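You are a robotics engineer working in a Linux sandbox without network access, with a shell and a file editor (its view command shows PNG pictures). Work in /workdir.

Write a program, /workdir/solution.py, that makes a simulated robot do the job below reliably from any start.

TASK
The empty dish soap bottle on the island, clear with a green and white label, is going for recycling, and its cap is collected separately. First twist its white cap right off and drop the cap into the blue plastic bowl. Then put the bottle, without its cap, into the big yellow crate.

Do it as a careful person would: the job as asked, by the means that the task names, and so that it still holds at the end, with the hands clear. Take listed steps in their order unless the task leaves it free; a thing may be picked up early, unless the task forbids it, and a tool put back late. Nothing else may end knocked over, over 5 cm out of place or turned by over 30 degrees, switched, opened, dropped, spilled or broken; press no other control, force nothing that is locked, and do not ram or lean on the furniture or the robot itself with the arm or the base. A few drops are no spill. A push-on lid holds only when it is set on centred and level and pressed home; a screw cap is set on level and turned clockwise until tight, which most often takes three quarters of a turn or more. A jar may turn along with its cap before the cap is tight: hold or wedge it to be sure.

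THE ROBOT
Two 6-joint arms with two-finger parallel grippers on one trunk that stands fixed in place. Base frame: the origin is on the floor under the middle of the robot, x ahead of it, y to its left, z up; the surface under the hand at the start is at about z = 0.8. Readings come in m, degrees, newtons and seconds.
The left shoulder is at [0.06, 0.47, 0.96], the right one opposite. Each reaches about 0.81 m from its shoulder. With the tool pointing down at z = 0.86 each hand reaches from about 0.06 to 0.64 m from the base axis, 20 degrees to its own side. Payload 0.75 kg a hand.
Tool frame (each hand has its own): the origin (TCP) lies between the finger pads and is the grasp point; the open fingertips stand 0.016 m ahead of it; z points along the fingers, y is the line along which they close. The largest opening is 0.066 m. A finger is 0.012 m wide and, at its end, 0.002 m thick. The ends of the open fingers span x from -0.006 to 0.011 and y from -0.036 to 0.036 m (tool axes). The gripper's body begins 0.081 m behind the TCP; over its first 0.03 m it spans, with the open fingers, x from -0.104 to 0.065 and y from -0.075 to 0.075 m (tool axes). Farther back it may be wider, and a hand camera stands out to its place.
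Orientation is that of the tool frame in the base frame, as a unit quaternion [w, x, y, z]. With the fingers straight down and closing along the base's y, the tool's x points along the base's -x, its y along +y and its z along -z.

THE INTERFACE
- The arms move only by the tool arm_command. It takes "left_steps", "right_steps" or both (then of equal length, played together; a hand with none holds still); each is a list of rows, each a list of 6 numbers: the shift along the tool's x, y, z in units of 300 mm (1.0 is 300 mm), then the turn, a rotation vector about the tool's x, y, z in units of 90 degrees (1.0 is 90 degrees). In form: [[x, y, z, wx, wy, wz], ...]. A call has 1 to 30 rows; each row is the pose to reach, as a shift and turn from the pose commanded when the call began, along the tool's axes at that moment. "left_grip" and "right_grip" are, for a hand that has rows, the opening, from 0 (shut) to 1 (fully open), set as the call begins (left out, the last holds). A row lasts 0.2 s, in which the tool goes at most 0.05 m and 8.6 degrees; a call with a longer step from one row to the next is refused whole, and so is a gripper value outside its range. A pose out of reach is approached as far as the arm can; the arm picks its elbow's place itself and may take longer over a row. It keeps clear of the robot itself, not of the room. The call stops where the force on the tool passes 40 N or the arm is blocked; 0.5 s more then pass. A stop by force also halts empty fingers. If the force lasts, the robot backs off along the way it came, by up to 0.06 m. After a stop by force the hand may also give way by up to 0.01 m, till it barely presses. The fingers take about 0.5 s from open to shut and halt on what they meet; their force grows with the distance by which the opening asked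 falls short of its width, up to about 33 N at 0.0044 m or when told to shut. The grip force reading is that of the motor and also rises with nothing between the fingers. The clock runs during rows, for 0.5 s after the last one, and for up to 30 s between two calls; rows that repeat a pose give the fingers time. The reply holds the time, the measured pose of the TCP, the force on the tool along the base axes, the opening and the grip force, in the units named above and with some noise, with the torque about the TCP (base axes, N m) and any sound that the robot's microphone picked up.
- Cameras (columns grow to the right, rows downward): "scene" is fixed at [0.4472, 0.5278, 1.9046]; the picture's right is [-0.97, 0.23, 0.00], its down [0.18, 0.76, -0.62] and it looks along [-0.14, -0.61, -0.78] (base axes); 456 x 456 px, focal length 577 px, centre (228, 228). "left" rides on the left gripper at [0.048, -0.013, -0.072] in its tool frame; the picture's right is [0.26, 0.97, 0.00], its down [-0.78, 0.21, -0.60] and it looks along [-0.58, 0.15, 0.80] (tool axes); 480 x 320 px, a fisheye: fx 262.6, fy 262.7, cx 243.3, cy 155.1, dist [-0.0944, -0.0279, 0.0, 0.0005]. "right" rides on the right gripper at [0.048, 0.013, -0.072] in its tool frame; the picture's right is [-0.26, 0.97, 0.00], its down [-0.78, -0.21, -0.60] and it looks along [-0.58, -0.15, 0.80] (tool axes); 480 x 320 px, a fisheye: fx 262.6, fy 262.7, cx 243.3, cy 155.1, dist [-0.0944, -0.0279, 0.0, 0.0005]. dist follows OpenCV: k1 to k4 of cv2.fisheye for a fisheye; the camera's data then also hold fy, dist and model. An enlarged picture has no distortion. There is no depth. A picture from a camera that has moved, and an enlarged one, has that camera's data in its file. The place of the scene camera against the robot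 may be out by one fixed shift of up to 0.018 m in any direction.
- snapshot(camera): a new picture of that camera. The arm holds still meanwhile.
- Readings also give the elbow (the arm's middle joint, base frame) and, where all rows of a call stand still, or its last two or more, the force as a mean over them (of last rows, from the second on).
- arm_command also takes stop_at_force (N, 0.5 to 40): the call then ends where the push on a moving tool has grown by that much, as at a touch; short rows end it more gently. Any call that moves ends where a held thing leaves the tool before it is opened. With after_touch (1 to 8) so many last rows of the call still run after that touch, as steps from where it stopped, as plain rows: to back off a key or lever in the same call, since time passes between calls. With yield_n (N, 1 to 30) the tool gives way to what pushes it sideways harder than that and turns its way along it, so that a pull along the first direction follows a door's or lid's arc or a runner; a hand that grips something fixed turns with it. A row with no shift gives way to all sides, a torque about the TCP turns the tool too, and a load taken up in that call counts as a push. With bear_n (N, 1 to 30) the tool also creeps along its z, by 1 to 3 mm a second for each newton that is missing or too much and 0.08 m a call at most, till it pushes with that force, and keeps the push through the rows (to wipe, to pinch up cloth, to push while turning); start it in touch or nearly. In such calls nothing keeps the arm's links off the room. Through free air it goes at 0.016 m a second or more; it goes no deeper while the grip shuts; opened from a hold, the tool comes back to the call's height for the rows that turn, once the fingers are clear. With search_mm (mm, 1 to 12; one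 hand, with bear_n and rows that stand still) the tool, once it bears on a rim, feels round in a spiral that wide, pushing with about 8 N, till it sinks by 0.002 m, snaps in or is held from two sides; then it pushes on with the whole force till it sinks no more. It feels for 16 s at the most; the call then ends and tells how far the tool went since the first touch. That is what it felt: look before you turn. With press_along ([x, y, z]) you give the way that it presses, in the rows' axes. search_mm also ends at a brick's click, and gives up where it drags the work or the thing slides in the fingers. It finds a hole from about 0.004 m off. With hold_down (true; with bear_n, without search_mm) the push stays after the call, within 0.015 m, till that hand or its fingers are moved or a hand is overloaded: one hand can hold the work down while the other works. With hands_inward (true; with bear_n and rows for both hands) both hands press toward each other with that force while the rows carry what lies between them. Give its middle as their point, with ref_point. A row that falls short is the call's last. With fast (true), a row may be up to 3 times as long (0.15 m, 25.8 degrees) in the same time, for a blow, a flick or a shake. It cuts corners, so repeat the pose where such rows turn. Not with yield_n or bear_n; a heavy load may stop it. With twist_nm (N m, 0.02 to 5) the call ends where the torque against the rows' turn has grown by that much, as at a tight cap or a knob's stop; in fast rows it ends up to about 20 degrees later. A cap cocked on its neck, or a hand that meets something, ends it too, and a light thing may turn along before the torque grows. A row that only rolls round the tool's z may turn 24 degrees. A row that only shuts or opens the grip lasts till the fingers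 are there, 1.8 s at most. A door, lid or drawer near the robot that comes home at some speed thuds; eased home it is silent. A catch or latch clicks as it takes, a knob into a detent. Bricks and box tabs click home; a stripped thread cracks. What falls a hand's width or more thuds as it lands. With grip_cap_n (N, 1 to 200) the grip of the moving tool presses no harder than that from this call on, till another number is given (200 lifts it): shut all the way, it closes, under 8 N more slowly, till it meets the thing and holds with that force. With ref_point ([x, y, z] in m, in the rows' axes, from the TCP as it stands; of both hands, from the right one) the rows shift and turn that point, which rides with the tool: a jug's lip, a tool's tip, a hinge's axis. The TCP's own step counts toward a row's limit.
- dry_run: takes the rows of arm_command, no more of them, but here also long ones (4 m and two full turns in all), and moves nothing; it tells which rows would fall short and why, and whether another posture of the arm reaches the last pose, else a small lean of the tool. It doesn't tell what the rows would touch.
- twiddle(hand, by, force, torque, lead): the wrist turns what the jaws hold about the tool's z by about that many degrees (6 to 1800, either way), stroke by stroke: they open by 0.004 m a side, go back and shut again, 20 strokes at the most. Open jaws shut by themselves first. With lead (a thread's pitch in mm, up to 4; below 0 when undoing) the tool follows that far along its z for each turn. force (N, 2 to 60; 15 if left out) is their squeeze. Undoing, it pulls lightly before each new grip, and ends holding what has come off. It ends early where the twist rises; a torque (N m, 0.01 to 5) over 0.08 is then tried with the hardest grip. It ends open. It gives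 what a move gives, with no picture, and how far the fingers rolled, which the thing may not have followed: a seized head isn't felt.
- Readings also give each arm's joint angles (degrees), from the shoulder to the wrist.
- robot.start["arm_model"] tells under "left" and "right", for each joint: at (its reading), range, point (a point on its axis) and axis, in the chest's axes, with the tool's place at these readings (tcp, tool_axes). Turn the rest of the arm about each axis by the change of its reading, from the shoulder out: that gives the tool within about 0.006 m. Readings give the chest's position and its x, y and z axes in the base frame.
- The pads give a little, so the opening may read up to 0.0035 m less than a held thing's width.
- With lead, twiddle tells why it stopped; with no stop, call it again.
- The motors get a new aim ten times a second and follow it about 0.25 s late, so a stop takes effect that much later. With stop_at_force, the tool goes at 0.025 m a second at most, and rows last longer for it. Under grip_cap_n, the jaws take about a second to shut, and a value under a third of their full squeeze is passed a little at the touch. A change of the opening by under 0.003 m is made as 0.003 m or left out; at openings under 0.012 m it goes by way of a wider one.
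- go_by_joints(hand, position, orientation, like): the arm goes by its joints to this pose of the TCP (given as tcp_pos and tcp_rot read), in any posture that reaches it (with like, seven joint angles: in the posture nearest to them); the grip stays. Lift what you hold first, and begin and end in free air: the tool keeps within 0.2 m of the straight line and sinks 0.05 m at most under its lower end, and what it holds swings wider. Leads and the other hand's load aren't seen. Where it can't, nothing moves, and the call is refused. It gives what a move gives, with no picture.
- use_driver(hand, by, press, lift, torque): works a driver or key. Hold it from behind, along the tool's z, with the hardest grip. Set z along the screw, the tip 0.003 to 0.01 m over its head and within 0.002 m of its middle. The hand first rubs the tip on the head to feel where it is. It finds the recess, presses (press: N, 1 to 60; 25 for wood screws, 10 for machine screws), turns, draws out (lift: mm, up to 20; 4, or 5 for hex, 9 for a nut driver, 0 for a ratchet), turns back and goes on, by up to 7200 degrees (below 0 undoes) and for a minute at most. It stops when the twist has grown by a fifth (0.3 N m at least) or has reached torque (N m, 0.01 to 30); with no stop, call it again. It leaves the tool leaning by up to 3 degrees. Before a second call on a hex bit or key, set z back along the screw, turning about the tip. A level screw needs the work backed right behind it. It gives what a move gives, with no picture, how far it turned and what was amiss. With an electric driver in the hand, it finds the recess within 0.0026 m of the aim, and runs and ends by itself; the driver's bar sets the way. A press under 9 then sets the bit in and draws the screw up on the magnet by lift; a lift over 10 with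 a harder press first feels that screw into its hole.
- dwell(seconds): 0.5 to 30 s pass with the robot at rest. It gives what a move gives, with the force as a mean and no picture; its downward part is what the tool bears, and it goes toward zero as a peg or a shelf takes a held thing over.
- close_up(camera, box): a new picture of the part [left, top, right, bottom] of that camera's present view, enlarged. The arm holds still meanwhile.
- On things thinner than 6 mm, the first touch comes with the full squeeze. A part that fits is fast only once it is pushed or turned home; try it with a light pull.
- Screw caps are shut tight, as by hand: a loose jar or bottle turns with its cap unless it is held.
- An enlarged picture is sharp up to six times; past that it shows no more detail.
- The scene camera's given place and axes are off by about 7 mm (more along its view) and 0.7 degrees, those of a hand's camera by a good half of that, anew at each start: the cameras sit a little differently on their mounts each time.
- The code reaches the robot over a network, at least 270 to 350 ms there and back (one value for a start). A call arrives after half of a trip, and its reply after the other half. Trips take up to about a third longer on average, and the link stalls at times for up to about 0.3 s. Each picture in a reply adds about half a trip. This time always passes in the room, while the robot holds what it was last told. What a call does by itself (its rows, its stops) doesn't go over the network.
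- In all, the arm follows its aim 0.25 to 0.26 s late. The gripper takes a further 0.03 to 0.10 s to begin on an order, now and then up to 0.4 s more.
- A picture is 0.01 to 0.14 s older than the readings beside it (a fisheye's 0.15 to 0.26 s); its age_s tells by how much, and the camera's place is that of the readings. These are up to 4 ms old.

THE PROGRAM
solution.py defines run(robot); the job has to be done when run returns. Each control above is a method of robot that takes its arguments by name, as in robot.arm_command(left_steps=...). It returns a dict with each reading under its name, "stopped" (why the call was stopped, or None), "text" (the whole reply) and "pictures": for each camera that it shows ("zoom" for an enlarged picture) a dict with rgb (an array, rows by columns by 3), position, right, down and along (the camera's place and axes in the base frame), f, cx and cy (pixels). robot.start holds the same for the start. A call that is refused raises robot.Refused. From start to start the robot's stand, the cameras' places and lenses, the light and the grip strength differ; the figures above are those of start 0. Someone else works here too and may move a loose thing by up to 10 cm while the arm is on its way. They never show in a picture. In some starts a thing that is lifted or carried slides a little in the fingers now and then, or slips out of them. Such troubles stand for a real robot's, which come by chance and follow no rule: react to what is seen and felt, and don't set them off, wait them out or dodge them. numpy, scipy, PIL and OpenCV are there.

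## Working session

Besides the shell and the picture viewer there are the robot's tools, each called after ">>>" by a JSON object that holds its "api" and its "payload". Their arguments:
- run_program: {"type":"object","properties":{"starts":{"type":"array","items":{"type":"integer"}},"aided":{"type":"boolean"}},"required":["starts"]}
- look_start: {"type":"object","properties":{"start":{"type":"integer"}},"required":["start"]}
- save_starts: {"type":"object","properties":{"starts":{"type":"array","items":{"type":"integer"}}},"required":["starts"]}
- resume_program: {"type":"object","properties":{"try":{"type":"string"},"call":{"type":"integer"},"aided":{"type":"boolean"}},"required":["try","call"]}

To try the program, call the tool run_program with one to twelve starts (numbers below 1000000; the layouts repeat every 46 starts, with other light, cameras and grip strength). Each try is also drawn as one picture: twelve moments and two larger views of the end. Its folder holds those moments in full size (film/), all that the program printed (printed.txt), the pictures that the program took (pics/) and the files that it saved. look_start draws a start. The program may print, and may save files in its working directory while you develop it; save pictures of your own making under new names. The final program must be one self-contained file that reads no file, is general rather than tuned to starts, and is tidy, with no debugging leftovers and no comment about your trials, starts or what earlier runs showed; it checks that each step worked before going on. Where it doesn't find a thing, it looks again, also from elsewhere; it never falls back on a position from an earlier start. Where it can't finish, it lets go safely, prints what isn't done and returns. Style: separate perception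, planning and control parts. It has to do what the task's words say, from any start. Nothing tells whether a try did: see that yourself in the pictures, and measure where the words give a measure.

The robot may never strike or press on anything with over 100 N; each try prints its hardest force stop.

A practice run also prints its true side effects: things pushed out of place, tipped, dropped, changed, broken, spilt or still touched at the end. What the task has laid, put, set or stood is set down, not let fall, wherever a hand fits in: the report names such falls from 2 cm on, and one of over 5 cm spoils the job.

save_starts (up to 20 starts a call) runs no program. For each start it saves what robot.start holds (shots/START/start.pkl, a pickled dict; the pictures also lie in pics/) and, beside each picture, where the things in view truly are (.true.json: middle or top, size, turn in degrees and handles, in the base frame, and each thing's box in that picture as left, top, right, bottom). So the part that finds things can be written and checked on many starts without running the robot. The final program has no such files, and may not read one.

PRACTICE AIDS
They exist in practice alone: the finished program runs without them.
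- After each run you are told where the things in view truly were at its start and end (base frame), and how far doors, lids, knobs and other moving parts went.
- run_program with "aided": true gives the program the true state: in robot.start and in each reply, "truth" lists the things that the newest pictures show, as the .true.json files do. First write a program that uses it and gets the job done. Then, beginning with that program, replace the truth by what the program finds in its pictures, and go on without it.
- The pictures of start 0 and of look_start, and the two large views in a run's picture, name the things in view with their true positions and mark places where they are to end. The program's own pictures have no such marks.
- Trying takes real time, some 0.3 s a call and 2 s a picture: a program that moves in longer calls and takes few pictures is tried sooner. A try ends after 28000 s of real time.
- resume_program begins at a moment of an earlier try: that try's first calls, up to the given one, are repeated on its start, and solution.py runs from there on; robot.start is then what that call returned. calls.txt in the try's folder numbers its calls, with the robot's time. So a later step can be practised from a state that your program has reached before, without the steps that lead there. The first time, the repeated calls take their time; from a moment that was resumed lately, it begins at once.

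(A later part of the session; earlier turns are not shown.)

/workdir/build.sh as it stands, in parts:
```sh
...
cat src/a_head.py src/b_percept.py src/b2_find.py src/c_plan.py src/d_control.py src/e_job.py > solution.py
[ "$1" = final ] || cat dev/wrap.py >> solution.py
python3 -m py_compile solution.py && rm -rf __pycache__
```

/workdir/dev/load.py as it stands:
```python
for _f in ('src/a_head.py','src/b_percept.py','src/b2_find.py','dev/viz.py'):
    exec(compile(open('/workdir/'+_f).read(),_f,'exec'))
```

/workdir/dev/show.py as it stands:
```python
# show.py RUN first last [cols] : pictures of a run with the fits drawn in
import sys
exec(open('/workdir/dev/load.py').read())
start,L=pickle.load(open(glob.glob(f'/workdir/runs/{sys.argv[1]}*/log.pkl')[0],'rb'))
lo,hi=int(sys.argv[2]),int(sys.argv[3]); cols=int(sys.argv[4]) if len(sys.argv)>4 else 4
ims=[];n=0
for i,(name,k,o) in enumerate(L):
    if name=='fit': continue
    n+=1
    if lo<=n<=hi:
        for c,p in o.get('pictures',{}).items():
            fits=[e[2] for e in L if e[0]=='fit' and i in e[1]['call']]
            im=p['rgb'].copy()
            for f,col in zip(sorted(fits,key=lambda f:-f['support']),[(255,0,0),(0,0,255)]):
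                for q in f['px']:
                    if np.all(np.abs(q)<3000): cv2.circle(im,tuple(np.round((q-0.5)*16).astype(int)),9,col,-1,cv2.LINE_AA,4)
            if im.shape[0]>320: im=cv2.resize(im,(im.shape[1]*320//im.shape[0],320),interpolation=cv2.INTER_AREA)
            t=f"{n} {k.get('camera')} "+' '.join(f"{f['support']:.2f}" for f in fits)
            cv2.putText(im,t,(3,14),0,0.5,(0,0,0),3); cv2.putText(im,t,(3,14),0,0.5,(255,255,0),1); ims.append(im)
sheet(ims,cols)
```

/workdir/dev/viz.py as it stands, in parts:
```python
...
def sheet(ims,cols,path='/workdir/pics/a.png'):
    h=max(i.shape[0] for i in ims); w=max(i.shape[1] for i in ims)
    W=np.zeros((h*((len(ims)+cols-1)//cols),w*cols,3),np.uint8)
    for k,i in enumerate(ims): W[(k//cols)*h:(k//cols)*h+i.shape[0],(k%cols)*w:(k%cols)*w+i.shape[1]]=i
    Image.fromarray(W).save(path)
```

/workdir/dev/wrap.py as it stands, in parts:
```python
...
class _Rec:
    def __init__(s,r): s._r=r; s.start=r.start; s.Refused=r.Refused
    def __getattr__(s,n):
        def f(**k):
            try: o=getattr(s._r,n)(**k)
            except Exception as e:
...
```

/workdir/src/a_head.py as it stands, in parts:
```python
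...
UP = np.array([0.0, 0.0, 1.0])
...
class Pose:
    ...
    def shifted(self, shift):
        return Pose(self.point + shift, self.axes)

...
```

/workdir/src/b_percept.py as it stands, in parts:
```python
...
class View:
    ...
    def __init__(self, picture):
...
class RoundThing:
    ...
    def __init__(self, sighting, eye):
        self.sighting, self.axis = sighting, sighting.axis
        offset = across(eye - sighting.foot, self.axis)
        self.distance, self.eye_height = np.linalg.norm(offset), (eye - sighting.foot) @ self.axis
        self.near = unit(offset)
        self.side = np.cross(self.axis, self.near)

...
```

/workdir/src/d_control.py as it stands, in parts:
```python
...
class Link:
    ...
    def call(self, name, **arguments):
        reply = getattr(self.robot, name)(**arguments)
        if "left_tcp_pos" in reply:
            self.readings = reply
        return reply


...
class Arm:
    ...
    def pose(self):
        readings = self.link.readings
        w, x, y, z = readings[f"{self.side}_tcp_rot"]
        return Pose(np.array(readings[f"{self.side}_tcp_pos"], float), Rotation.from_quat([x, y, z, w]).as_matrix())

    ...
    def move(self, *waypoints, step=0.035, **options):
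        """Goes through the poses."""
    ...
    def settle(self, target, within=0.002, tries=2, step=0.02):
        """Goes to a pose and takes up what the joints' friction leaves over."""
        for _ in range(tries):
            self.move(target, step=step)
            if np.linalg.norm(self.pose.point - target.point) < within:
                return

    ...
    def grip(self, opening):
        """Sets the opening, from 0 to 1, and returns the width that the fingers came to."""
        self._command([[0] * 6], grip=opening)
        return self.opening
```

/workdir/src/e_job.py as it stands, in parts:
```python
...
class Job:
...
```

View /workdir/runs/010_start1/film.png

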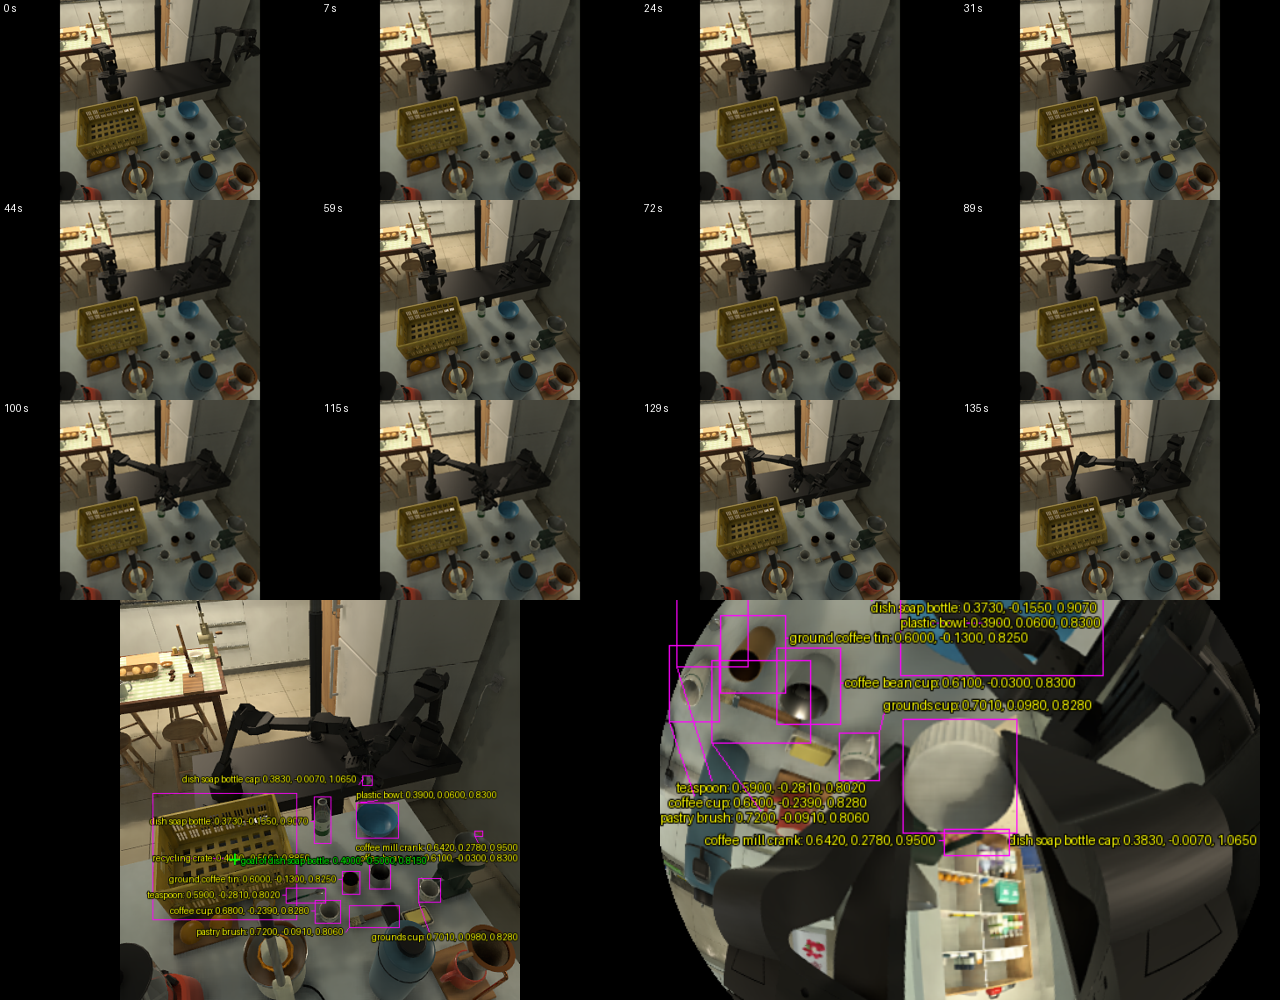

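```bash
cd /workdir && f(){ cut -c1-330 $1 | sed 's/ Mz [-0-9.]*//; s/arm_ //'; }; f runs/010_start1/notes.txt | grep -E "reach|fit|stop" | cut -c1-260 | head -50; f runs/010_start1/notes.txt | tail -8; python3 - <<'E'
import pickle
s,L=pickle.load(open('/workdir/runs/010_start1/log.pkl','rb'))
for n,k,o in L:
    if n=='arm_command' and 'reach' in o['text']: print([l for l in o['text'].split('\n') if 'reach' in l], o['left_joint angles'])
s,L=pickle.load(open('/workdir/runs/010_start0/log.pkl','rb'))
for n,k,o in L:
    if n=='arm_command' and 'reach' in o['text']: print([l for l in o['text'].split('\n') if 'reach' in l])
print(s['arm_model']['left'])
E
python3 dev/show.py 010_start0 4 50 4
```

```text
[2]    fit capped_bottle at [0.6621 0.1941 0.9065] moved [ 1.4  1.6 -3.5] axis [-0.4 -0.8] sup 0.24 
[3]    fit capped_bottle at [ 0.3821 -0.1603  0.9172] moved [ 1.4 -1.   7.2] axis [-0.4  0.7] sup 0.90 
[5]    fit capped_bottle at [ 0.3768 -0.1459  0.9354] moved [ 0.7 12.4 10.4] axis [4.3 4.8] sup 0.92 tool [-66.6   5.  172.7]
[6] l t=9.9 n 5  [0.3097, -0.0212, 0.9987] F [2.9, -1.5, 5.8] w 0.066 0.1 q [63, 11, 107, 23, 3, -22]  left hand out of reach, approached as far as the arm can: row 3 (row 3: the arm can't take that pose from this posture; short by 0.014 m and 6.0 degrees)
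[7] l t=10.9 n 3  [0.3108, -0.0216, 0.9984] F [2.8, -1.0, 4.9] w 0.066 0.0 q [63, 11, 107, 26, 3, -24]  left hand out of reach, approached as far as the arm can: row 1 (row 1: the arm can't take that pose from this posture; short by 0.016 m and 6.0 degrees)
[8]    fit capped_bottle at [ 0.385  -0.1419  0.9348] moved [ 8.3  4.  -0.6] axis [4.5 4.2] sup 0.79 tool [-17.6  13.  153.4]
[9] l t=12.8 n 5  [0.3109, -0.0222, 0.9947] F [-0.2, 1.9, 4.4] w 0.066 0.1 q [62, 12, 107, 29, 2, -27]  left hand out of reach, approached as far as the arm can: row 1 (row 1: the arm can't take that pose from this posture; short by 0.015 m and 3.0 degrees)
[10] l t=13.8 n 5  [0.3121, -0.0226, 0.9941] F [-0.5, 3.5, 3.6] w 0.066 0.1 q [62, 12, 107, 33, 2, -32]  left hand out of reach, approached as far as the arm can: row 1 (row 1: the arm can't take that pose from this posture; short by 0.016 m and 3.0 degrees)
[11]    fit capped_bottle at [ 0.3863 -0.1413  0.9347] moved [ 1.3  0.7 -0.1] axis [4.7 4.1] sup 0.86 tool [-20.8  13.6 149.6]
[12] l t=15.6 n 6  [0.3138, -0.0236, 0.9925] F [-0.9, 4.8, 4.0] w 0.066 0.1 q [62, 12, 107, 35, 1, -33]  left hand out of reach, approached as far as the arm can: row 1 (row 1: the arm can't take that pose from this posture; short by 0.017 m and 3.0 degrees)
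[13] l t=16.7 n 6  [0.314, -0.0238, 0.9901] F [-5.7, 9.1, 2.8] w 0.066 0.0 q [62, 12, 107, 36, 1, -34]  left hand out of reach, approached as far as the arm can: row 1 (row 1: the arm can't take that pose from this posture; short by 0.017 m and 3.0 degrees)
[14]    fit capped_bottle at [ 0.3868 -0.1409  0.9348] moved [0.5 0.4 0.1] axis [4.7 4. ] sup 0.88 tool [-22.6  11.6 146.2]
[15] l t=18.4 n 8  [0.3146, -0.0247, 0.9883] F [-9.3, 11.3, 2.0] w 0.066 0.1 q [62, 13, 107, 36, 1, -34]  left hand out of reach, approached as far as the arm can: row 1 (row 1: the arm can't take that pose from this posture; short by 0.016 m and 2.0 degrees)
[16] l t=19.5 n 8  [0.315, -0.0259, 0.9878] F [-10.0, 11.7, 2.0] w 0.066 0.0 q [62, 13, 107, 37, 1, -35]  left hand out of reach, approached as far as the arm can: row 1 (row 1: the arm can't take that pose from this posture; short by 0.017 m and 2.0 degrees)
[17]    fit capped_bottle at [ 0.387  -0.1406  0.935 ] moved [0.2 0.2 0.2] axis [4.7 4. ] sup 0.90 tool [-23.8  11.9 143.1]
[18] l t=21.3 n 8  [0.3162, -0.0281, 0.9873] F [-9.7, 11.5, 3.3] w 0.066 0.1 q [62, 14, 106, 38, 1, -36]  left hand out of reach, approached as far as the arm can: row 1 (row 1: the arm can't take that pose from this posture; short by 0.016 m and 2.0 degrees)
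[19] l t=22.3 n 8  [0.3167, -0.0288, 0.9872] F [-9.7, 10.7, 2.5] w 0.066 0.1 q [62, 14, 106, 38, 1, -36]  left hand out of reach, approached as far as the arm can: row 1 (row 1: the arm can't take that pose from this posture; short by 0.017 m and 2.0 degrees)
[20]    fit capped_bottle at [ 0.387  -0.1408  0.9348] moved [-0.1 -0.2 -0.2] axis [4.7 4. ] sup 0.88 tool [-22.   11.8 140. ]
[21] l t=24.2 n 8  [0.3175, -0.0297, 0.9868] F [-8.2, 12.7, 3.8] w 0.066 0.1 q [62, 14, 106, 38, 1, -35]  left hand out of reach, approached as far as the arm can: row 1 (row 1: the arm can't take that pose from this posture; short by 0.017 m and 2.0 degrees)
[22] l t=25.4 n 8  [0.3189, -0.0318, 0.9869] F [-8.5, 11.2, 2.5] w 0.066 0.1 q [62, 14, 106, 37, 1, -35]  left hand out of reach, approached as far as the arm can: row 1 (row 1: the arm can't take that pose from this posture; short by 0.015 m and 2.0 degrees)
[23]    fit capped_bottle at [ 0.3869 -0.1412  0.9348] moved [-0.1 -0.4  0. ] axis [4.7 4. ] sup 0.87 tool [-20.   10.6 137.4]
[28]    fit capped_bottle at [0.6656 0.1902 0.9122] moved [4.8 1.9 2.2] axis [-0.5 -0.8] sup 0.18 
[29]    fit capped_bottle at [ 0.3818 -0.1603  0.9169] moved [ 1.1 -1.3  6.9] axis [-0.4  0.7] sup 0.90 
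[31]    fit capped_bottle at [ 0.3752 -0.1475  0.9348] moved [-0.9 10.8  9.8] axis [4.7 4.5] sup 0.93 tool [-54.5   5.2 188.9]
[32] l t=38.0 n 5  [0.307, -0.0202, 1.0062] F [3.8, -1.9, 5.8] w 0.0656 0.0 q [63, 10, 107, 22, 4, -20]  left hand out of reach, approached as far as the arm can: row 3 (row 3: the arm can't take that pose from this posture; short by 0.017 m and 6.0 degrees)
[33] l t=39.0 n 3  [0.3078, -0.0205, 1.0049] F [3.3, -1.7, 4.3] w 0.0656 0.0 q [63, 10, 108, 26, 3, -24]  left hand out of reach, approached as far as the arm can: row 1 (row 1: the arm can't take that pose from this posture; short by 0.018 m and 6.0 degrees)
[34]    fit capped_bottle at [ 0.3843 -0.1418  0.9346] moved [ 9.1  5.7 -0.2] axis [4.7 4.1] sup 0.81 tool [-11.7  15.5 158.1]
[35] l t=41.0 n 5  [0.3085, -0.0211, 1.0013] F [0.8, 1.8, 4.8] w 0.0656 0.0 q [63, 11, 108, 29, 2, -27]  left hand out of reach, approached as far as the arm can: row 1 (row 1: the arm can't take that pose from this posture; short by 0.017 m and 3.0 degrees)
[36] l t=42.0 n 5  [0.3089, -0.0216, 1.0012] F [-0.4, 2.7, 3.1] w 0.0656 0.0 q [63, 11, 108, 32, 2, -30]  left hand out of reach, approached as far as the arm can: row 1 (row 1: the arm can't take that pose from this posture; short by 0.017 m and 3.0 degrees)
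[37]    fit capped_bottle at [ 0.3853 -0.1414  0.9348] moved [1.  0.4 0.2] axis [4.7 3.9] sup 0.87 tool [-14.1  15.8 155.6]
[38] l t=43.9 n 6  [0.3106, -0.0228, 0.9986] F [-6.3, 6.9, 1.4] w 0.0656 0.1 q [63, 11, 108, 38, 1, -36]  left hand out of reach, approached as far as the arm can: row 1 (row 1: the arm can't take that pose from this posture; short by 0.017 m and 3.0 degrees)
[39] l t=45.0 n 6  [0.3107, -0.0235, 0.9953] F [-10.0, 11.5, 1.3] w 0.0656 0.1 q [63, 12, 108, 42, 1, -39]  left hand out of reach, approached as far as the arm can: row 1 (row 1: the arm can't take that pose from this posture; short by 0.017 m and 3.0 degrees
[40]    fit capped_bottle at [ 0.3868 -0.1408  0.9345] moved [ 1.5  0.5 -0.4] axis [4.8 3.8] sup 0.86 tool [-17.8  15.6 150.4]
[41] l t=46.8 n 8  [0.312, -0.0256, 0.9943] F [-10.8, 11.0, 1.7] w 0.0656 0.1 q [63, 12, 107, 43, 2, -41]  left hand out of reach, approached as far as the arm can: row 1 (row 1: the arm can't take that pose from this posture; short by 0.017 m and 2.0 degrees)
[42] l t=47.8 n 8  [0.3124, -0.0271, 0.9939] F [-8.4, 11.3, 3.2] w 0.0656 0.1 q [63, 12, 107, 46, 2, -44]  left hand out of reach, approached as far as the arm can: row 1 (row 1: the arm can't take that pose from this posture; short by 0.016 m and 2.0 degrees)
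[43]    fit capped_bottle at [ 0.3867 -0.1406  0.934 ] moved [-0.1  0.2 -0.4] axis [4.7 3.8] sup 0.86 tool [-16.8  16.1 146.4]
[44] l t=49.6 n 8  [0.3132, -0.0282, 0.9934] F [-9.5, 10.9, 3.0] w 0.0656 0.0 q [63, 13, 106, 48, 2, -46]  left hand out of reach, approached as far as the arm can: row 1 (row 1: the arm can't take that pose from this posture; short by 0.017 m and 2.0 degrees)
[45] l t=50.7 n 8  [0.3136, -0.0287, 0.9923] F [-7.1, 11.5, 3.9] w 0.0656 0.1 q [63, 13, 106, 50, 1, -47]  left hand out of reach, approached as far as the arm can: row 1 (row 1: the arm can't take that pose from this posture; short by 0.017 m and 2.0 degrees)
[46]    fit capped_bottle at [ 0.3871 -0.1403  0.9342] moved [0.4 0.3 0.2] axis [4.7 3.9] sup 0.91 tool [-16.4  15.7 143.9]
[47] l t=52.5 n 8  [0.3148, -0.0303, 0.9925] F [-8.3, 12.3, 3.4] w 0.0656 0.2 q [63, 13, 106, 50, 1, -47]  left hand out of reach, approached as far as the arm can: row 1 (row 1: the arm can't take that pose from this posture; short by 0.017 m and 2.0 degrees)
[48] l t=53.5 n 8  [0.3158, -0.0323, 0.9927] F [-9.6, 11.0, 3.7] w 0.0656 0.0 q [63, 14, 106, 50, 1, -47]  left hand out of reach, approached as far as the arm can: row 1 (row 1: the arm can't take that pose from this posture; short by 0.016 m and 2.0 degrees)
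[49]    fit capped_bottle at [ 0.387  -0.1407  0.9341] moved [-0.1 -0.5 -0.1] axis [5.  3.9] sup 0.84 tool [-14.   15.3 140.7]
[54]    fit capped_bottle at [0.6617 0.1945 0.906 ] moved [-5.3  8.4 -4. ] axis [-0.3 -0.8] sup 0.21 
[55]    fit capped_bottle at [ 0.3819 -0.1603  0.917 ] moved [ 1.6 -1.2  7. ] axis [-0.4  0.7] sup 0.90 
[57]    fit capped_bottle at [ 0.3757 -0.1473  0.9356] moved [-0.4 11.  10.6] axis [4.8 4.5] sup 0.93 tool [-57.1   3.9 186.8]
[58] l t=66.1 n 5  [0.308, -0.0193, 1.0058] F [3.0, -1.1, 6.7] w 0.0658 0.0 q [63, 10, 107, 20, 4, -19]  left hand out of reach, approached as far as the arm can: row 3 (row 3: the arm can't take that pose from this posture; short by 0.016 m and 6.0 degrees)
[59] l t=67.4 n 3  [0.3093, -0.0195, 1.0045] F [2.2, -0.8, 3.3] w 0.0658 0.0 q [63, 10, 108, 24, 2, -22]  left hand out of reach, approached as far as the arm can: row 1 (row 1: the arm can't take that pose from this posture; short by 0.018 m and 6.0 degrees)
[60]    fit capped_bottle at [ 0.3846 -0.1419  0.9348] moved [ 8.9  5.4 -0.8] axis [4.7 4.1] sup 0.84 tool [-11.5  12.7 158.9]
[61] l t=69.2 n 5  [0.3093, -0.0198, 1.0006] F [-2.0, 5.6, 2.7] w 0.0658 0.1 q [63, 10, 108, 28, 2, -25]  left hand out of reach, approached as far as the arm can: row 1 (row 1: the arm can't take that pose from this posture; short by 0.016 m and 3.0 degrees)
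[62] l t=70.4 n 5  [0.3099, -0.0208, 0.9982] F [-3.0, 7.8, 3.2] w 0.0658 0.2 q [63, 11, 108, 32, 2, -30]  left hand out of reach, approached as far as the arm can: row 1 (row 1: the arm can't take that pose from this posture; short by 0.016 m and 3.0 degrees)
[97] r t=123.7 n 8  [0.3363, -0.1762, 1.0801] F [7.8, 6.9, 1.6] w 0.0299 32.7 q [47, 9, 75, 0, 96, -1]  
[98] l t=125.0 n 1 {'left_grip': 1.0} [0.3885, -0.1448, 0.9345] F [-0.3, -0.2, 2.6] w 0.0658 0.0 q [61, 43, 79, -7, -18, 12]  
[99] l t=126.9 n 5  [0.3579, -0.0849, 0.9334] F [8.8, -16.1, -7.1] w 0.0658 0.0 q [61, 32, 99, -6, -26, 11]  
[100] l t=128.8 n 24  [0.34, -0.0455, 0.9943] F [6.3, -12.2, -5.7] w 0.0658 0.1 q [61, 17, 102, -36, -2, 39]  left hand out of reach, approached as far as the arm can: row 3 (row 3: the arm can't take that pose from this posture; short by 0.032 m and 6.0 degrees)
[101]      T scene bottle [0.373, -0.155, 0.907] 0; cap [0.341, -0.181, 1.073] 3
[102] r t=132.5 n 10  [0.3563, -0.022, 1.084] F [-10.3, -20.6, -9.6] w 0.0299 33.3 q [57, 22, 57, 0, 79, 0]  
[103] r t=134.3 n 4  [0.3767, -0.0069, 1.0746] F [-0.1, 0.1, -1.0] w 0.0299 33.6 q [56, 24, 58, 0, 71, -1] stopped in row 4 (right hand): the force on the tool passed its limit at 40 N (the readings are from after the stop) (hand on the other arm); the comm right hand out of reach, approached as far as the arm can: 
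[104]      T scene cap [0.383, -0.007, 1.065] 26
["left hand out of reach, approached as far as the arm can: row 3 (row 3: the arm can't take that pose from this posture; short by 0.014 m and 6.0 degrees)"] [62.6, 10.9, 0.0, 107.2, 23.0, 3.3, -21.8]
["left hand out of reach, approached as far as the arm can: row 1 (row 1: the arm can't take that pose from this posture; short by 0.016 m and 6.0 degrees)"] [62.6, 11.1, 0.0, 107.2, 25.6, 2.6, -23.6]
["left hand out of reach, approached as far as the arm can: row 1 (row 1: the arm can't take that pose from this posture; short by 0.015 m and 3.0 degrees)"] [62.5, 11.5, 0.0, 107.3, 29.0, 2.5, -27.2]
["left hand out of reach, approached as far as the arm can: row 1 (row 1: the arm can't take that pose from this posture; short by 0.016 m and 3.0 degrees)"] [62.5, 11.8, 0.0, 107.3, 33.4, 2.0, -31.8]
["left hand out of reach, approached as far as the arm can: row 1 (row 1: the arm can't take that pose from this posture; short by 0.017 m and 3.0 degrees)"] [62.5, 12.2, 0.0, 107.2, 34.7, 1.2, -32.6]
["left hand out of reach, approached as far as the arm can: row 1 (row 1: the arm can't take that pose from this posture; short by 0.017 m and 3.0 degrees)"] [62.5, 12.4, 0.0, 107.2, 35.6, 1.2, -33.5]
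["left hand out of reach, approached as far as the arm can: row 1 (row 1: the arm can't take that pose from this posture; short by 0.016 m and 2.0 degrees)"] [62.5, 12.8, 0.0, 107.0, 36.3, 1.2, -34.2]
["left hand out of reach, approached as far as the arm can: row 1 (row 1: the arm can't take that pose from this posture; short by 0.017 m and 2.0 degrees)"] [62.5, 13.0, 0.0, 106.8, 36.9, 1.2, -34.9]
["left hand out of reach, approached as far as the arm can: row 1 (row 1: the arm can't take that pose from this posture; short by 0.016 m and 2.0 degrees)"] [62.5, 13.5, 0.0, 106.3, 37.6, 1.2, -35.6]
["left hand out of reach, approached as far as the arm can: row 1 (row 1: the arm can't take that pose from this posture; short by 0.017 m and 2.0 degrees)"] [62.5, 13.6, 0.0, 106.1, 37.8, 1.2, -35.7]
["left hand out of reach, approached as far as the arm can: row 1 (row 1: the arm can't take that pose from this posture; short by 0.017 m and 2.0 degrees)"] [62.5, 13.8, 0.0, 105.9, 37.6, 0.9, -35.2]
["left hand out of reach, approached as far as the arm can: row 1 (row 1: the arm can't take that pose from this posture; short by 0.015 m and 2.0 degrees)"] [62.5, 14.2, 0.0, 105.5, 37.1, 0.9, -34.9]
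["left hand out of reach, approached as far as the arm can: row 3 (row 3: the arm can't take that pose from this posture; short by 0.017 m and 6.0 degrees)"] [62.8, 9.9, 0.0, 107.3, 21.9, 3.7, -20.3]
["left hand out of reach, approached as far as the arm can: row 1 (row 1: the arm can't take that pose from this posture; short by 0.018 m and 6.0 degrees)"] [62.8, 10.1, 0.0, 107.6, 26.3, 2.7, -24.1]
["left hand out of reach, approached as far as the arm can: row 1 (row 1: the arm can't take that pose from this posture; short by 0.017 m and 3.0 degrees)"] [62.8, 10.6, 0.0, 107.6, 29.0, 2.4, -27.0]
["left hand out of reach, approached as far as the arm can: row 1 (row 1: the arm can't take that pose from this posture; short by 0.017 m and 3.0 degrees)"] [62.8, 10.7, 0.0, 107.7, 32.1, 2.1, -30.0]
["left hand out of reach, approached as far as the arm can: row 1 (row 1: the arm can't take that pose from this posture; short by 0.017 m and 3.0 degrees)"] [62.8, 11.2, 0.0, 107.6, 38.4, 1.3, -36.2]
["left hand out of reach, approached as far as the arm can: row 1 (row 1: the arm can't take that pose from this posture; short by 0.017 m and 3.0 degrees)"] [62.7, 11.7, 0.0, 107.5, 41.6, 1.4, -39.4]
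["left hand out of reach, approached as far as the arm can: row 1 (row 1: the arm can't take that pose from this posture; short by 0.017 m and 2.0 degrees)"] [62.7, 12.1, 0.0, 107.0, 42.9, 1.5, -40.6]
["left hand out of reach, approached as far as the arm can: row 1 (row 1: the arm can't take that pose from this posture; short by 0.016 m and 2.0 degrees)"] [62.7, 12.5, 0.0, 106.7, 46.3, 1.5, -43.8]
["left hand out of reach, approached as far as the arm can: row 1 (row 1: the arm can't take that pose from this posture; short by 0.017 m and 2.0 degrees)"] [62.7, 12.7, 0.0, 106.4, 48.0, 1.5, -45.5]
["left hand out of reach, approached as far as the arm can: row 1 (row 1: the arm can't take that pose from this posture; short by 0.017 m and 2.0 degrees)"] [62.7, 12.9, 0.0, 106.4, 49.7, 1.3, -47.0]
["left hand out of reach, approached as far as the arm can: row 1 (row 1: the arm can't take that pose from this posture; short by 0.017 m and 2.0 degrees)"] [62.7, 13.2, 0.0, 106.0, 49.9, 1.3, -47.2]
["left hand out of reach, approached as far as the arm can: row 1 (row 1: the arm can't take that pose from this posture; short by 0.016 m and 2.0 degrees)"] [62.7, 13.6, 0.0, 105.5, 49.5, 1.3, -46.9]
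["left hand out of reach, approached as far as the arm can: row 3 (row 3: the arm can't take that pose from this posture; short by 0.016 m and 6.0 degrees)"] [62.7, 9.9, 0.0, 107.3, 20.5, 3.8, -18.7]
["left hand out of reach, approached as far as the arm can: row 1 (row 1: the arm can't take that pose from this posture; short by 0.018 m and 6.0 degrees)"] [62.7, 10.1, 0.0, 107.8, 24.4, 2.2, -22.4]
["left hand out of reach, approached as far as the arm can: row 1 (row 1: the arm can't take that pose from this posture; short by 0.016 m and 3.0 degrees)"] [62.7, 10.5, 0.0, 107.9, 27.5, 2.2, -25.4]
["left hand out of reach, approached as far as the arm can: row 1 (row 1: the arm can't take that pose from this posture; short by 0.016 m and 3.0 degrees)"] [62.7, 10.9, 0.0, 107.8, 31.7, 1.8, -29.7]
["left hand out of reach, approached as far as the arm can: row 1 (row 1: the arm can't take that pose from this posture; short by 0.017 m and 3.0 degrees)"] [62.7, 11.4, 0.0, 107.8, 36.9, 1.2, -34.7]
["left hand out of reach, approached as far as the arm can: row 1 (row 1: the arm can't take that pose from this posture; short by 0.018 m and 3.0 degrees)"] [62.7, 11.6, 0.0, 107.7, 38.2, 1.2, -35.8]
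["left hand out of reach, approached as far as the arm can: row 1 (row 1: the arm can't take that pose from this posture; short by 0.016 m and 2.0 degrees)"] [62.7, 12.1, 0.0, 107.2, 39.2, 1.2, -36.8]
["left hand out of reach, approached as far as the arm can: row 1 (row 1: the arm can't take that pose from this posture; short by 0.017 m and 2.0 degrees)"] [62.7, 12.4, 0.0, 106.8, 39.8, 1.2, -37.4]
["left hand out of reach, approached as far as the arm can: row 1 (row 1: the arm can't take that pose from this posture; short by 0.018 m and 2.0 degrees)"] [62.7, 12.7, 0.0, 106.6, 40.5, 0.8, -37.8]
["left hand out of reach, approached as far as the arm can: row 1 (row 1: the arm can't take that pose from this posture; short by 0.016 m and 2.0 degrees)"] [62.7, 13.1, 0.0, 106.2, 40.2, 0.8, -37.7]
["left hand out of reach, approached as far as the arm can: row 3 (row 3: the arm can't take that pose from this posture; short by 0.032 m and 6.0 degrees)"] [61.0, 17.2, 0.0, 101.6, -35.8, -2.3, 39.1]
['right hand out of reach, approached as far as the arm can: row 3 (row 3: the arm would meet the other arm; short by 0.015 m and 0.0 degrees)'] [59.5, 17.2, 0.0, 102.9, -49.4, -1.8, 55.0]
["left hand out of reach, approached as far as the arm can: row 3 (row 3: the arm can't take that pose from this posture; short by 0.007 m and 1.0 degrees)"]
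["right hand out of reach, approached as far as the arm can: row 1 (row 1: the arm can't take that pose from this posture; short by 0.0 m and 4.0 degrees)"]
{'at': [0.13, -19.32, 0.01, 90.89, -0.12, 108.86, -0.15], 'range': [[-175.0, 175.0], [-104.0, 70.0], [0.0, 0.0], [2.0, 178.0], [-175.0, 175.0], [-105.0, 126.0], [-175.0, 175.0]], 'point': [[0.06, 0.47, -0.0481], [0.06, 0.47, 0.0], [0.06, 0.47, 0.0], [0.0169, 0.4701, 0.3028], [0.2067, 0.4697, 0.366], [0.3015, 0.4694, 0.3977], [0.3008, 0.4696, 0.2929]], 'axis': [[0.0, 0.0, -1.0], [0.0024, 1.0, 0.0], [0.0, 0.0, 0.0], [0.0024, 1.0, 0.0], [-0.9487, 0.0022, -0.3162], [0.0017, 1.0, 0.002], [0.0074, -0.002, 1.0]], 'slides': [False, False, False, False, False, False, False], 'tcp': [0.3001, 0.4698, 0.1979], 'tool_axes': [[-1.0, 0.0036, 0.0066], [0.0036, 1.0, 0.002], [-0.0066, 0.002, -1.0]]}
```

View /workdir/pics/a.png

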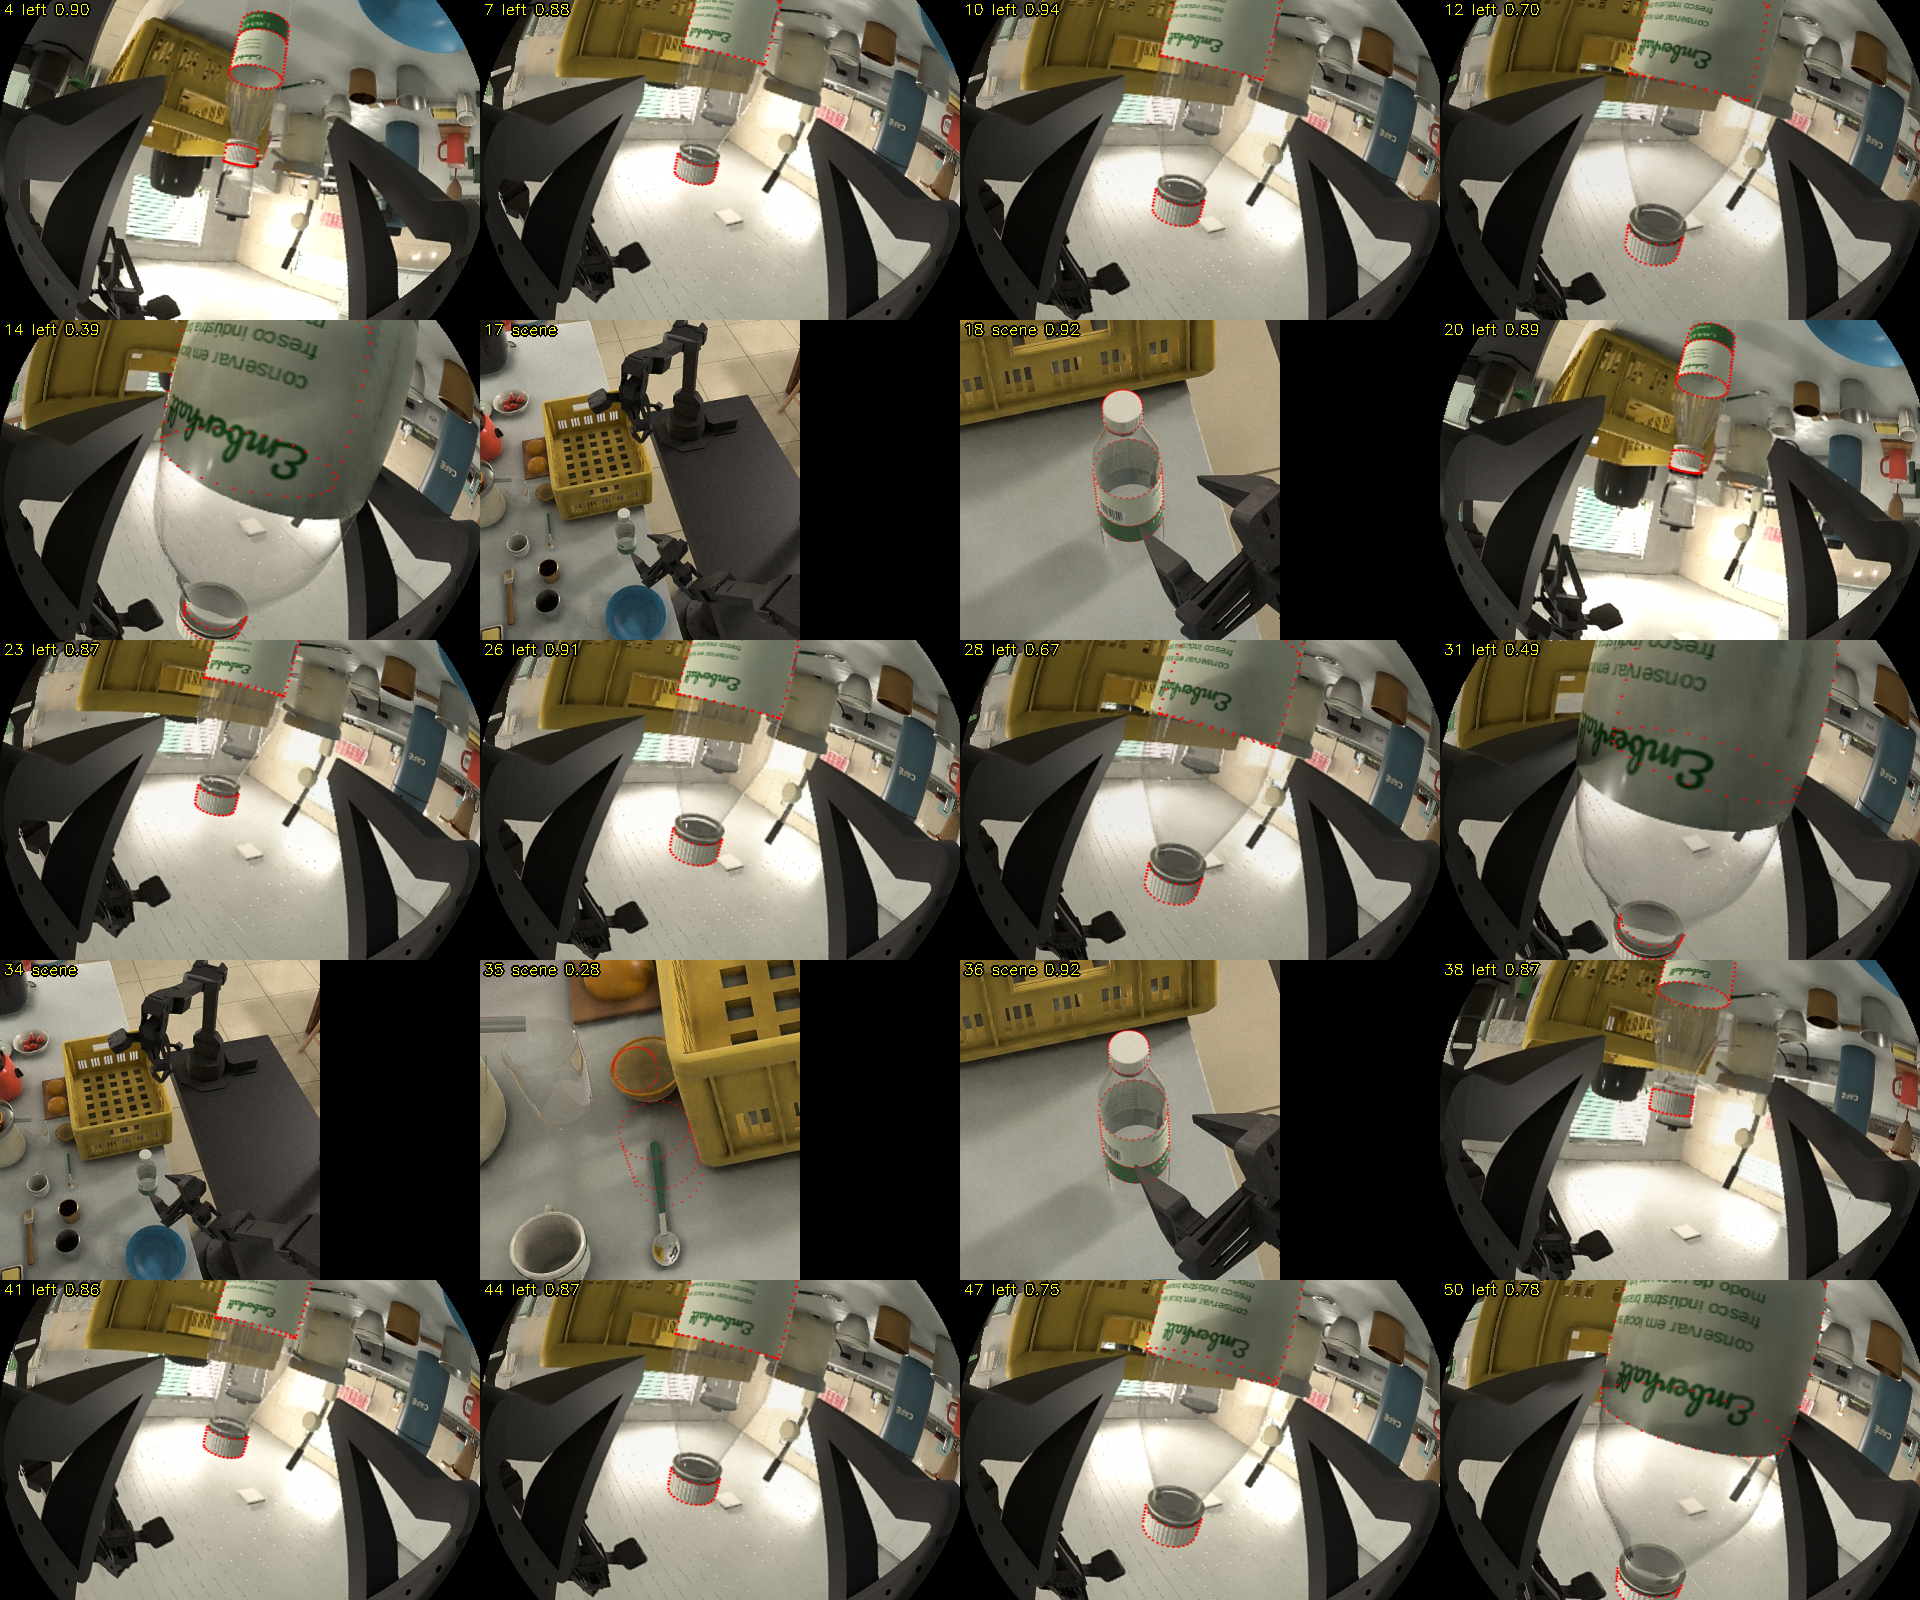

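```bash
cd /workdir && f(){ cut -c1-170 $1 | sed 's/ Mz [-0-9.]*//; s/arm_ //'; }; f runs/010_start2/notes.txt | tail -34 | head -28; python3 - <<'E'
exec(open('dev/load.py').read())
ims=[]
for r,ns in (('010_start0',(102,106,108)),('010_start2',(63,67,69))):
    s,L=pickle.load(open(f'runs/{r}/log.pkl','rb')); C=[e for e in L if e[0]!='fit']
    for n in ns:
        p=list(C[n-1][2].get('pictures',{}).values())
        if p: ims.append(cv2.resize(p[0]['rgb'][10:230,100:400],None,fx=2,fy=2,interpolation=cv2.INTER_CUBIC))
sheet(ims,3)
E
```

```text
[57]    fit neck_ring at [ 0.372  -0.0963  0.999 ] moved [-7.9  4.6  3.3] axis [-2.7  1.5] sup 0.85 tool [ 4.1  8.9 72.2]
[58] r t=84.6 n 2  [0.355, -0.1149, 1.04] F [-4.9, -7.9, -1.8] w 0.0659 0.1 q [52, -2, 104, -5, 42, 4]  
[59] r t=85.6 n 1  [0.3577, -0.1098, 1.032] F [-8.8, -11.7, -6.6] w 0.0659 0.0 q [52, 0, 103, -6, 42, 4]  
[60]    fit neck_ring at [ 0.3699 -0.0951  0.9988] moved [-2.1  1.2 -0.2] axis [-2.2  1.4] sup 0.92 tool [ 4.7  2.  37.7]
[61] r t=87.5 n 2  [0.3676, -0.0951, 1.0046] F [-8.9, -11.8, -3.4] w 0.0659 0.1 q [52, 5, 102, -4, 39, 3]  
[62] r t=88.5 n 1  [0.3704, -0.0927, 1.0059] F [-7.2, -7.5, -1.1] w 0.0659 0.0 q [52, 5, 102, -5, 38, 3]  
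[63]    fit neck_ring at [ 0.3685 -0.094   0.9976] moved [-1.4  1.1 -1.1] axis [-2.   1.4] sup 0.80 tool [7.6 1.1 5.1]
[64] r t=90.5 n 1 {'right_grip': 0.0} [0.3713, -0.093, 1.0059] F [-4.5, -6.1, 0.3] w 0.025 33.2 q [52, 5, 102, -4, 38, 2]  
[65]      T scene bottle [0.372, -0.102, 0.907] 1
[66] r t=93.1 n 4  [0.3718, -0.0923, 1.0219] F [-3.7, -2.8, -9.2] w 0.025 32.8 q [52, 5, 98, -4, 43, 2]  
[67]      T right bottle [0.37, -0.103, 0.923] 2
[68] r t=97.9 n 18  [0.406, -0.4587, 1.2102] F [11.0, 1.2, 9.8] w 0.025 33.1 q [0, -20, 89, 3, 76, -1]  
[69]      T right bottle [0.402, -0.451, 1.109] 5
[70] r t=100.2 n 5  [0.4004, -0.4601, 1.0508] F [8.2, -1.3, 4.9] w 0.025 33.1 q [1, -25, 123, 1, 47, -1]  
[71]      T right bottle [0.397, -0.455, 0.949] 3
[72] r t=102.1 n 3  [0.4003, -0.4597, 1.0441] F [5.8, 0.6, 6.1] w 0.025 32.6 q [2, -25, 124, 1, 45, -1]  
[73]      T right bottle [0.397, -0.455, 0.943] 3
[73] [([0.397, -0.455, 0.943], 3)]
[74] r t=104.0 n 3  [0.4005, -0.4595, 1.0389] F [1.7, 0.4, 7.0] w 0.025 33.7 q [2, -25, 126, 1, 43, -1]  
[75]      T right bottle [0.398, -0.456, 0.938] 3
[75] [([0.398, -0.456, 0.938], 3)]
[76] r t=105.8 n 3  [0.4003, -0.4593, 1.0313] F [0.4, -0.6, 7.0] w 0.025 33.0 q [2, -24, 127, 1, 42, -1]  
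[77]      T right bottle [0.398, -0.456, 0.93] 3
[77] [([0.398, -0.456, 0.93], 3)]
[78] r t=107.7 n 3  [0.4003, -0.4595, 1.0228] F [1.4, 0.0, 7.5] w 0.025 32.9 q [2, -24, 128, 1, 40, -1]  
[79]      T right bottle [0.398, -0.456, 0.922] 3
[79] [([0.398, -0.456, 0.922], 3)]
[80] r t=109.5 n 3  [0.4027, -0.4591, 1.0206] F [3.4, 0.2, 14.8] w 0.025 33.2 q [2, -24, 129, 1, 38, -1]  
```

View /workdir/pics/a.png

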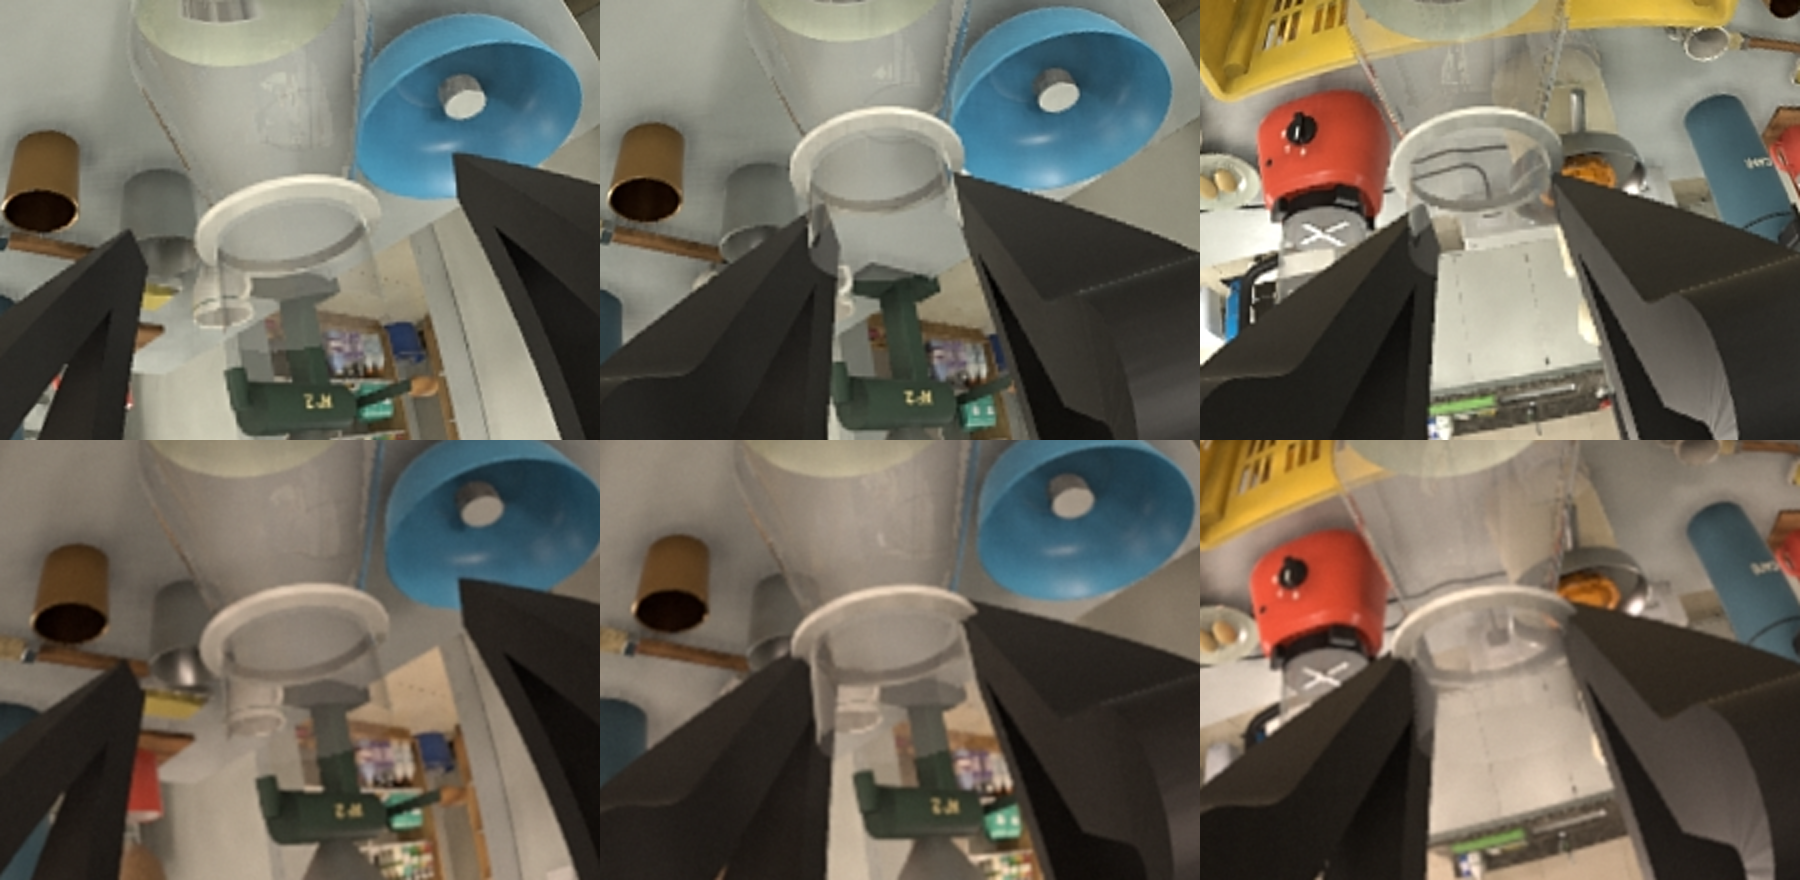

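```bash
cd /workdir && python3 - <<'E'
p='dev/wrap.py'; s=open(p).read()
s=s.replace("    def __init__(s,r): s._r=r; s.start=r.start; s.Refused=r.Refused","""    def __init__(s,r):
        s._r=r; s.start=r.start; s.Refused=r.Refused
        if 'left' not in s.start.get('pictures',{}) or 'right' not in s.start['pictures']:
            s.start=dict(s.start,pictures={c:r.snapshot(camera=c)['pictures'][c] for c in ('left','right')})""")
open(p,'w').write(s)
E
cat > dev/e6.py <<'E'


def run(robot):
    job=Job(robot); R=job.right
    base=R.pose
    def tr(tag):
        o=job.link.call('snapshot',camera='right')
        print(tag,R.pose.point,R.opening,[(t['centre'],t['tilt']) for t in o['truth'] if t['name']=='dish soap bottle'])
    for dz in (0.004,-0.012,-0.024,-0.036,-0.05):
        R.settle(base.shifted(dz*UP))
        R.grip(0); tr(f'dz {dz} gripped')
        p=R.pose
        R.move(p.shifted(0.03*UP),step=0.01); tr('   up')
        R.move(p.shifted(0.07*UP),p.shifted(0.03*UP),p.shifted(0.07*UP),p.shifted(0.03*UP),step=0.03); tr('   shaken')
        R.move(p,step=0.005,stop_at_force=8) if False else R.move(p,step=0.005)
        R.grip(1)
E
cat src/a_head.py src/b_percept.py src/b2_find.py src/c_plan.py src/d_control.py src/e_job.py dev/e6.py dev/wrap.py > solution.py; sed -n '60,64p' runs/010_start2/calls.txt | cut -c1-100;  sed -n '99,103p' runs/010_start0/calls.txt | cut -c1-100
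```

```text
60 85.9 s snapshot
61 87.5 s arm_command
62 88.5 s arm_command
63 88.8 s snapshot
64 90.5 s arm_command
99 133.8 s snapshot
100 135.6 s arm_command
101 136.7 s arm_command
102 137.0 s snapshot
103 138.8 s arm_command
```

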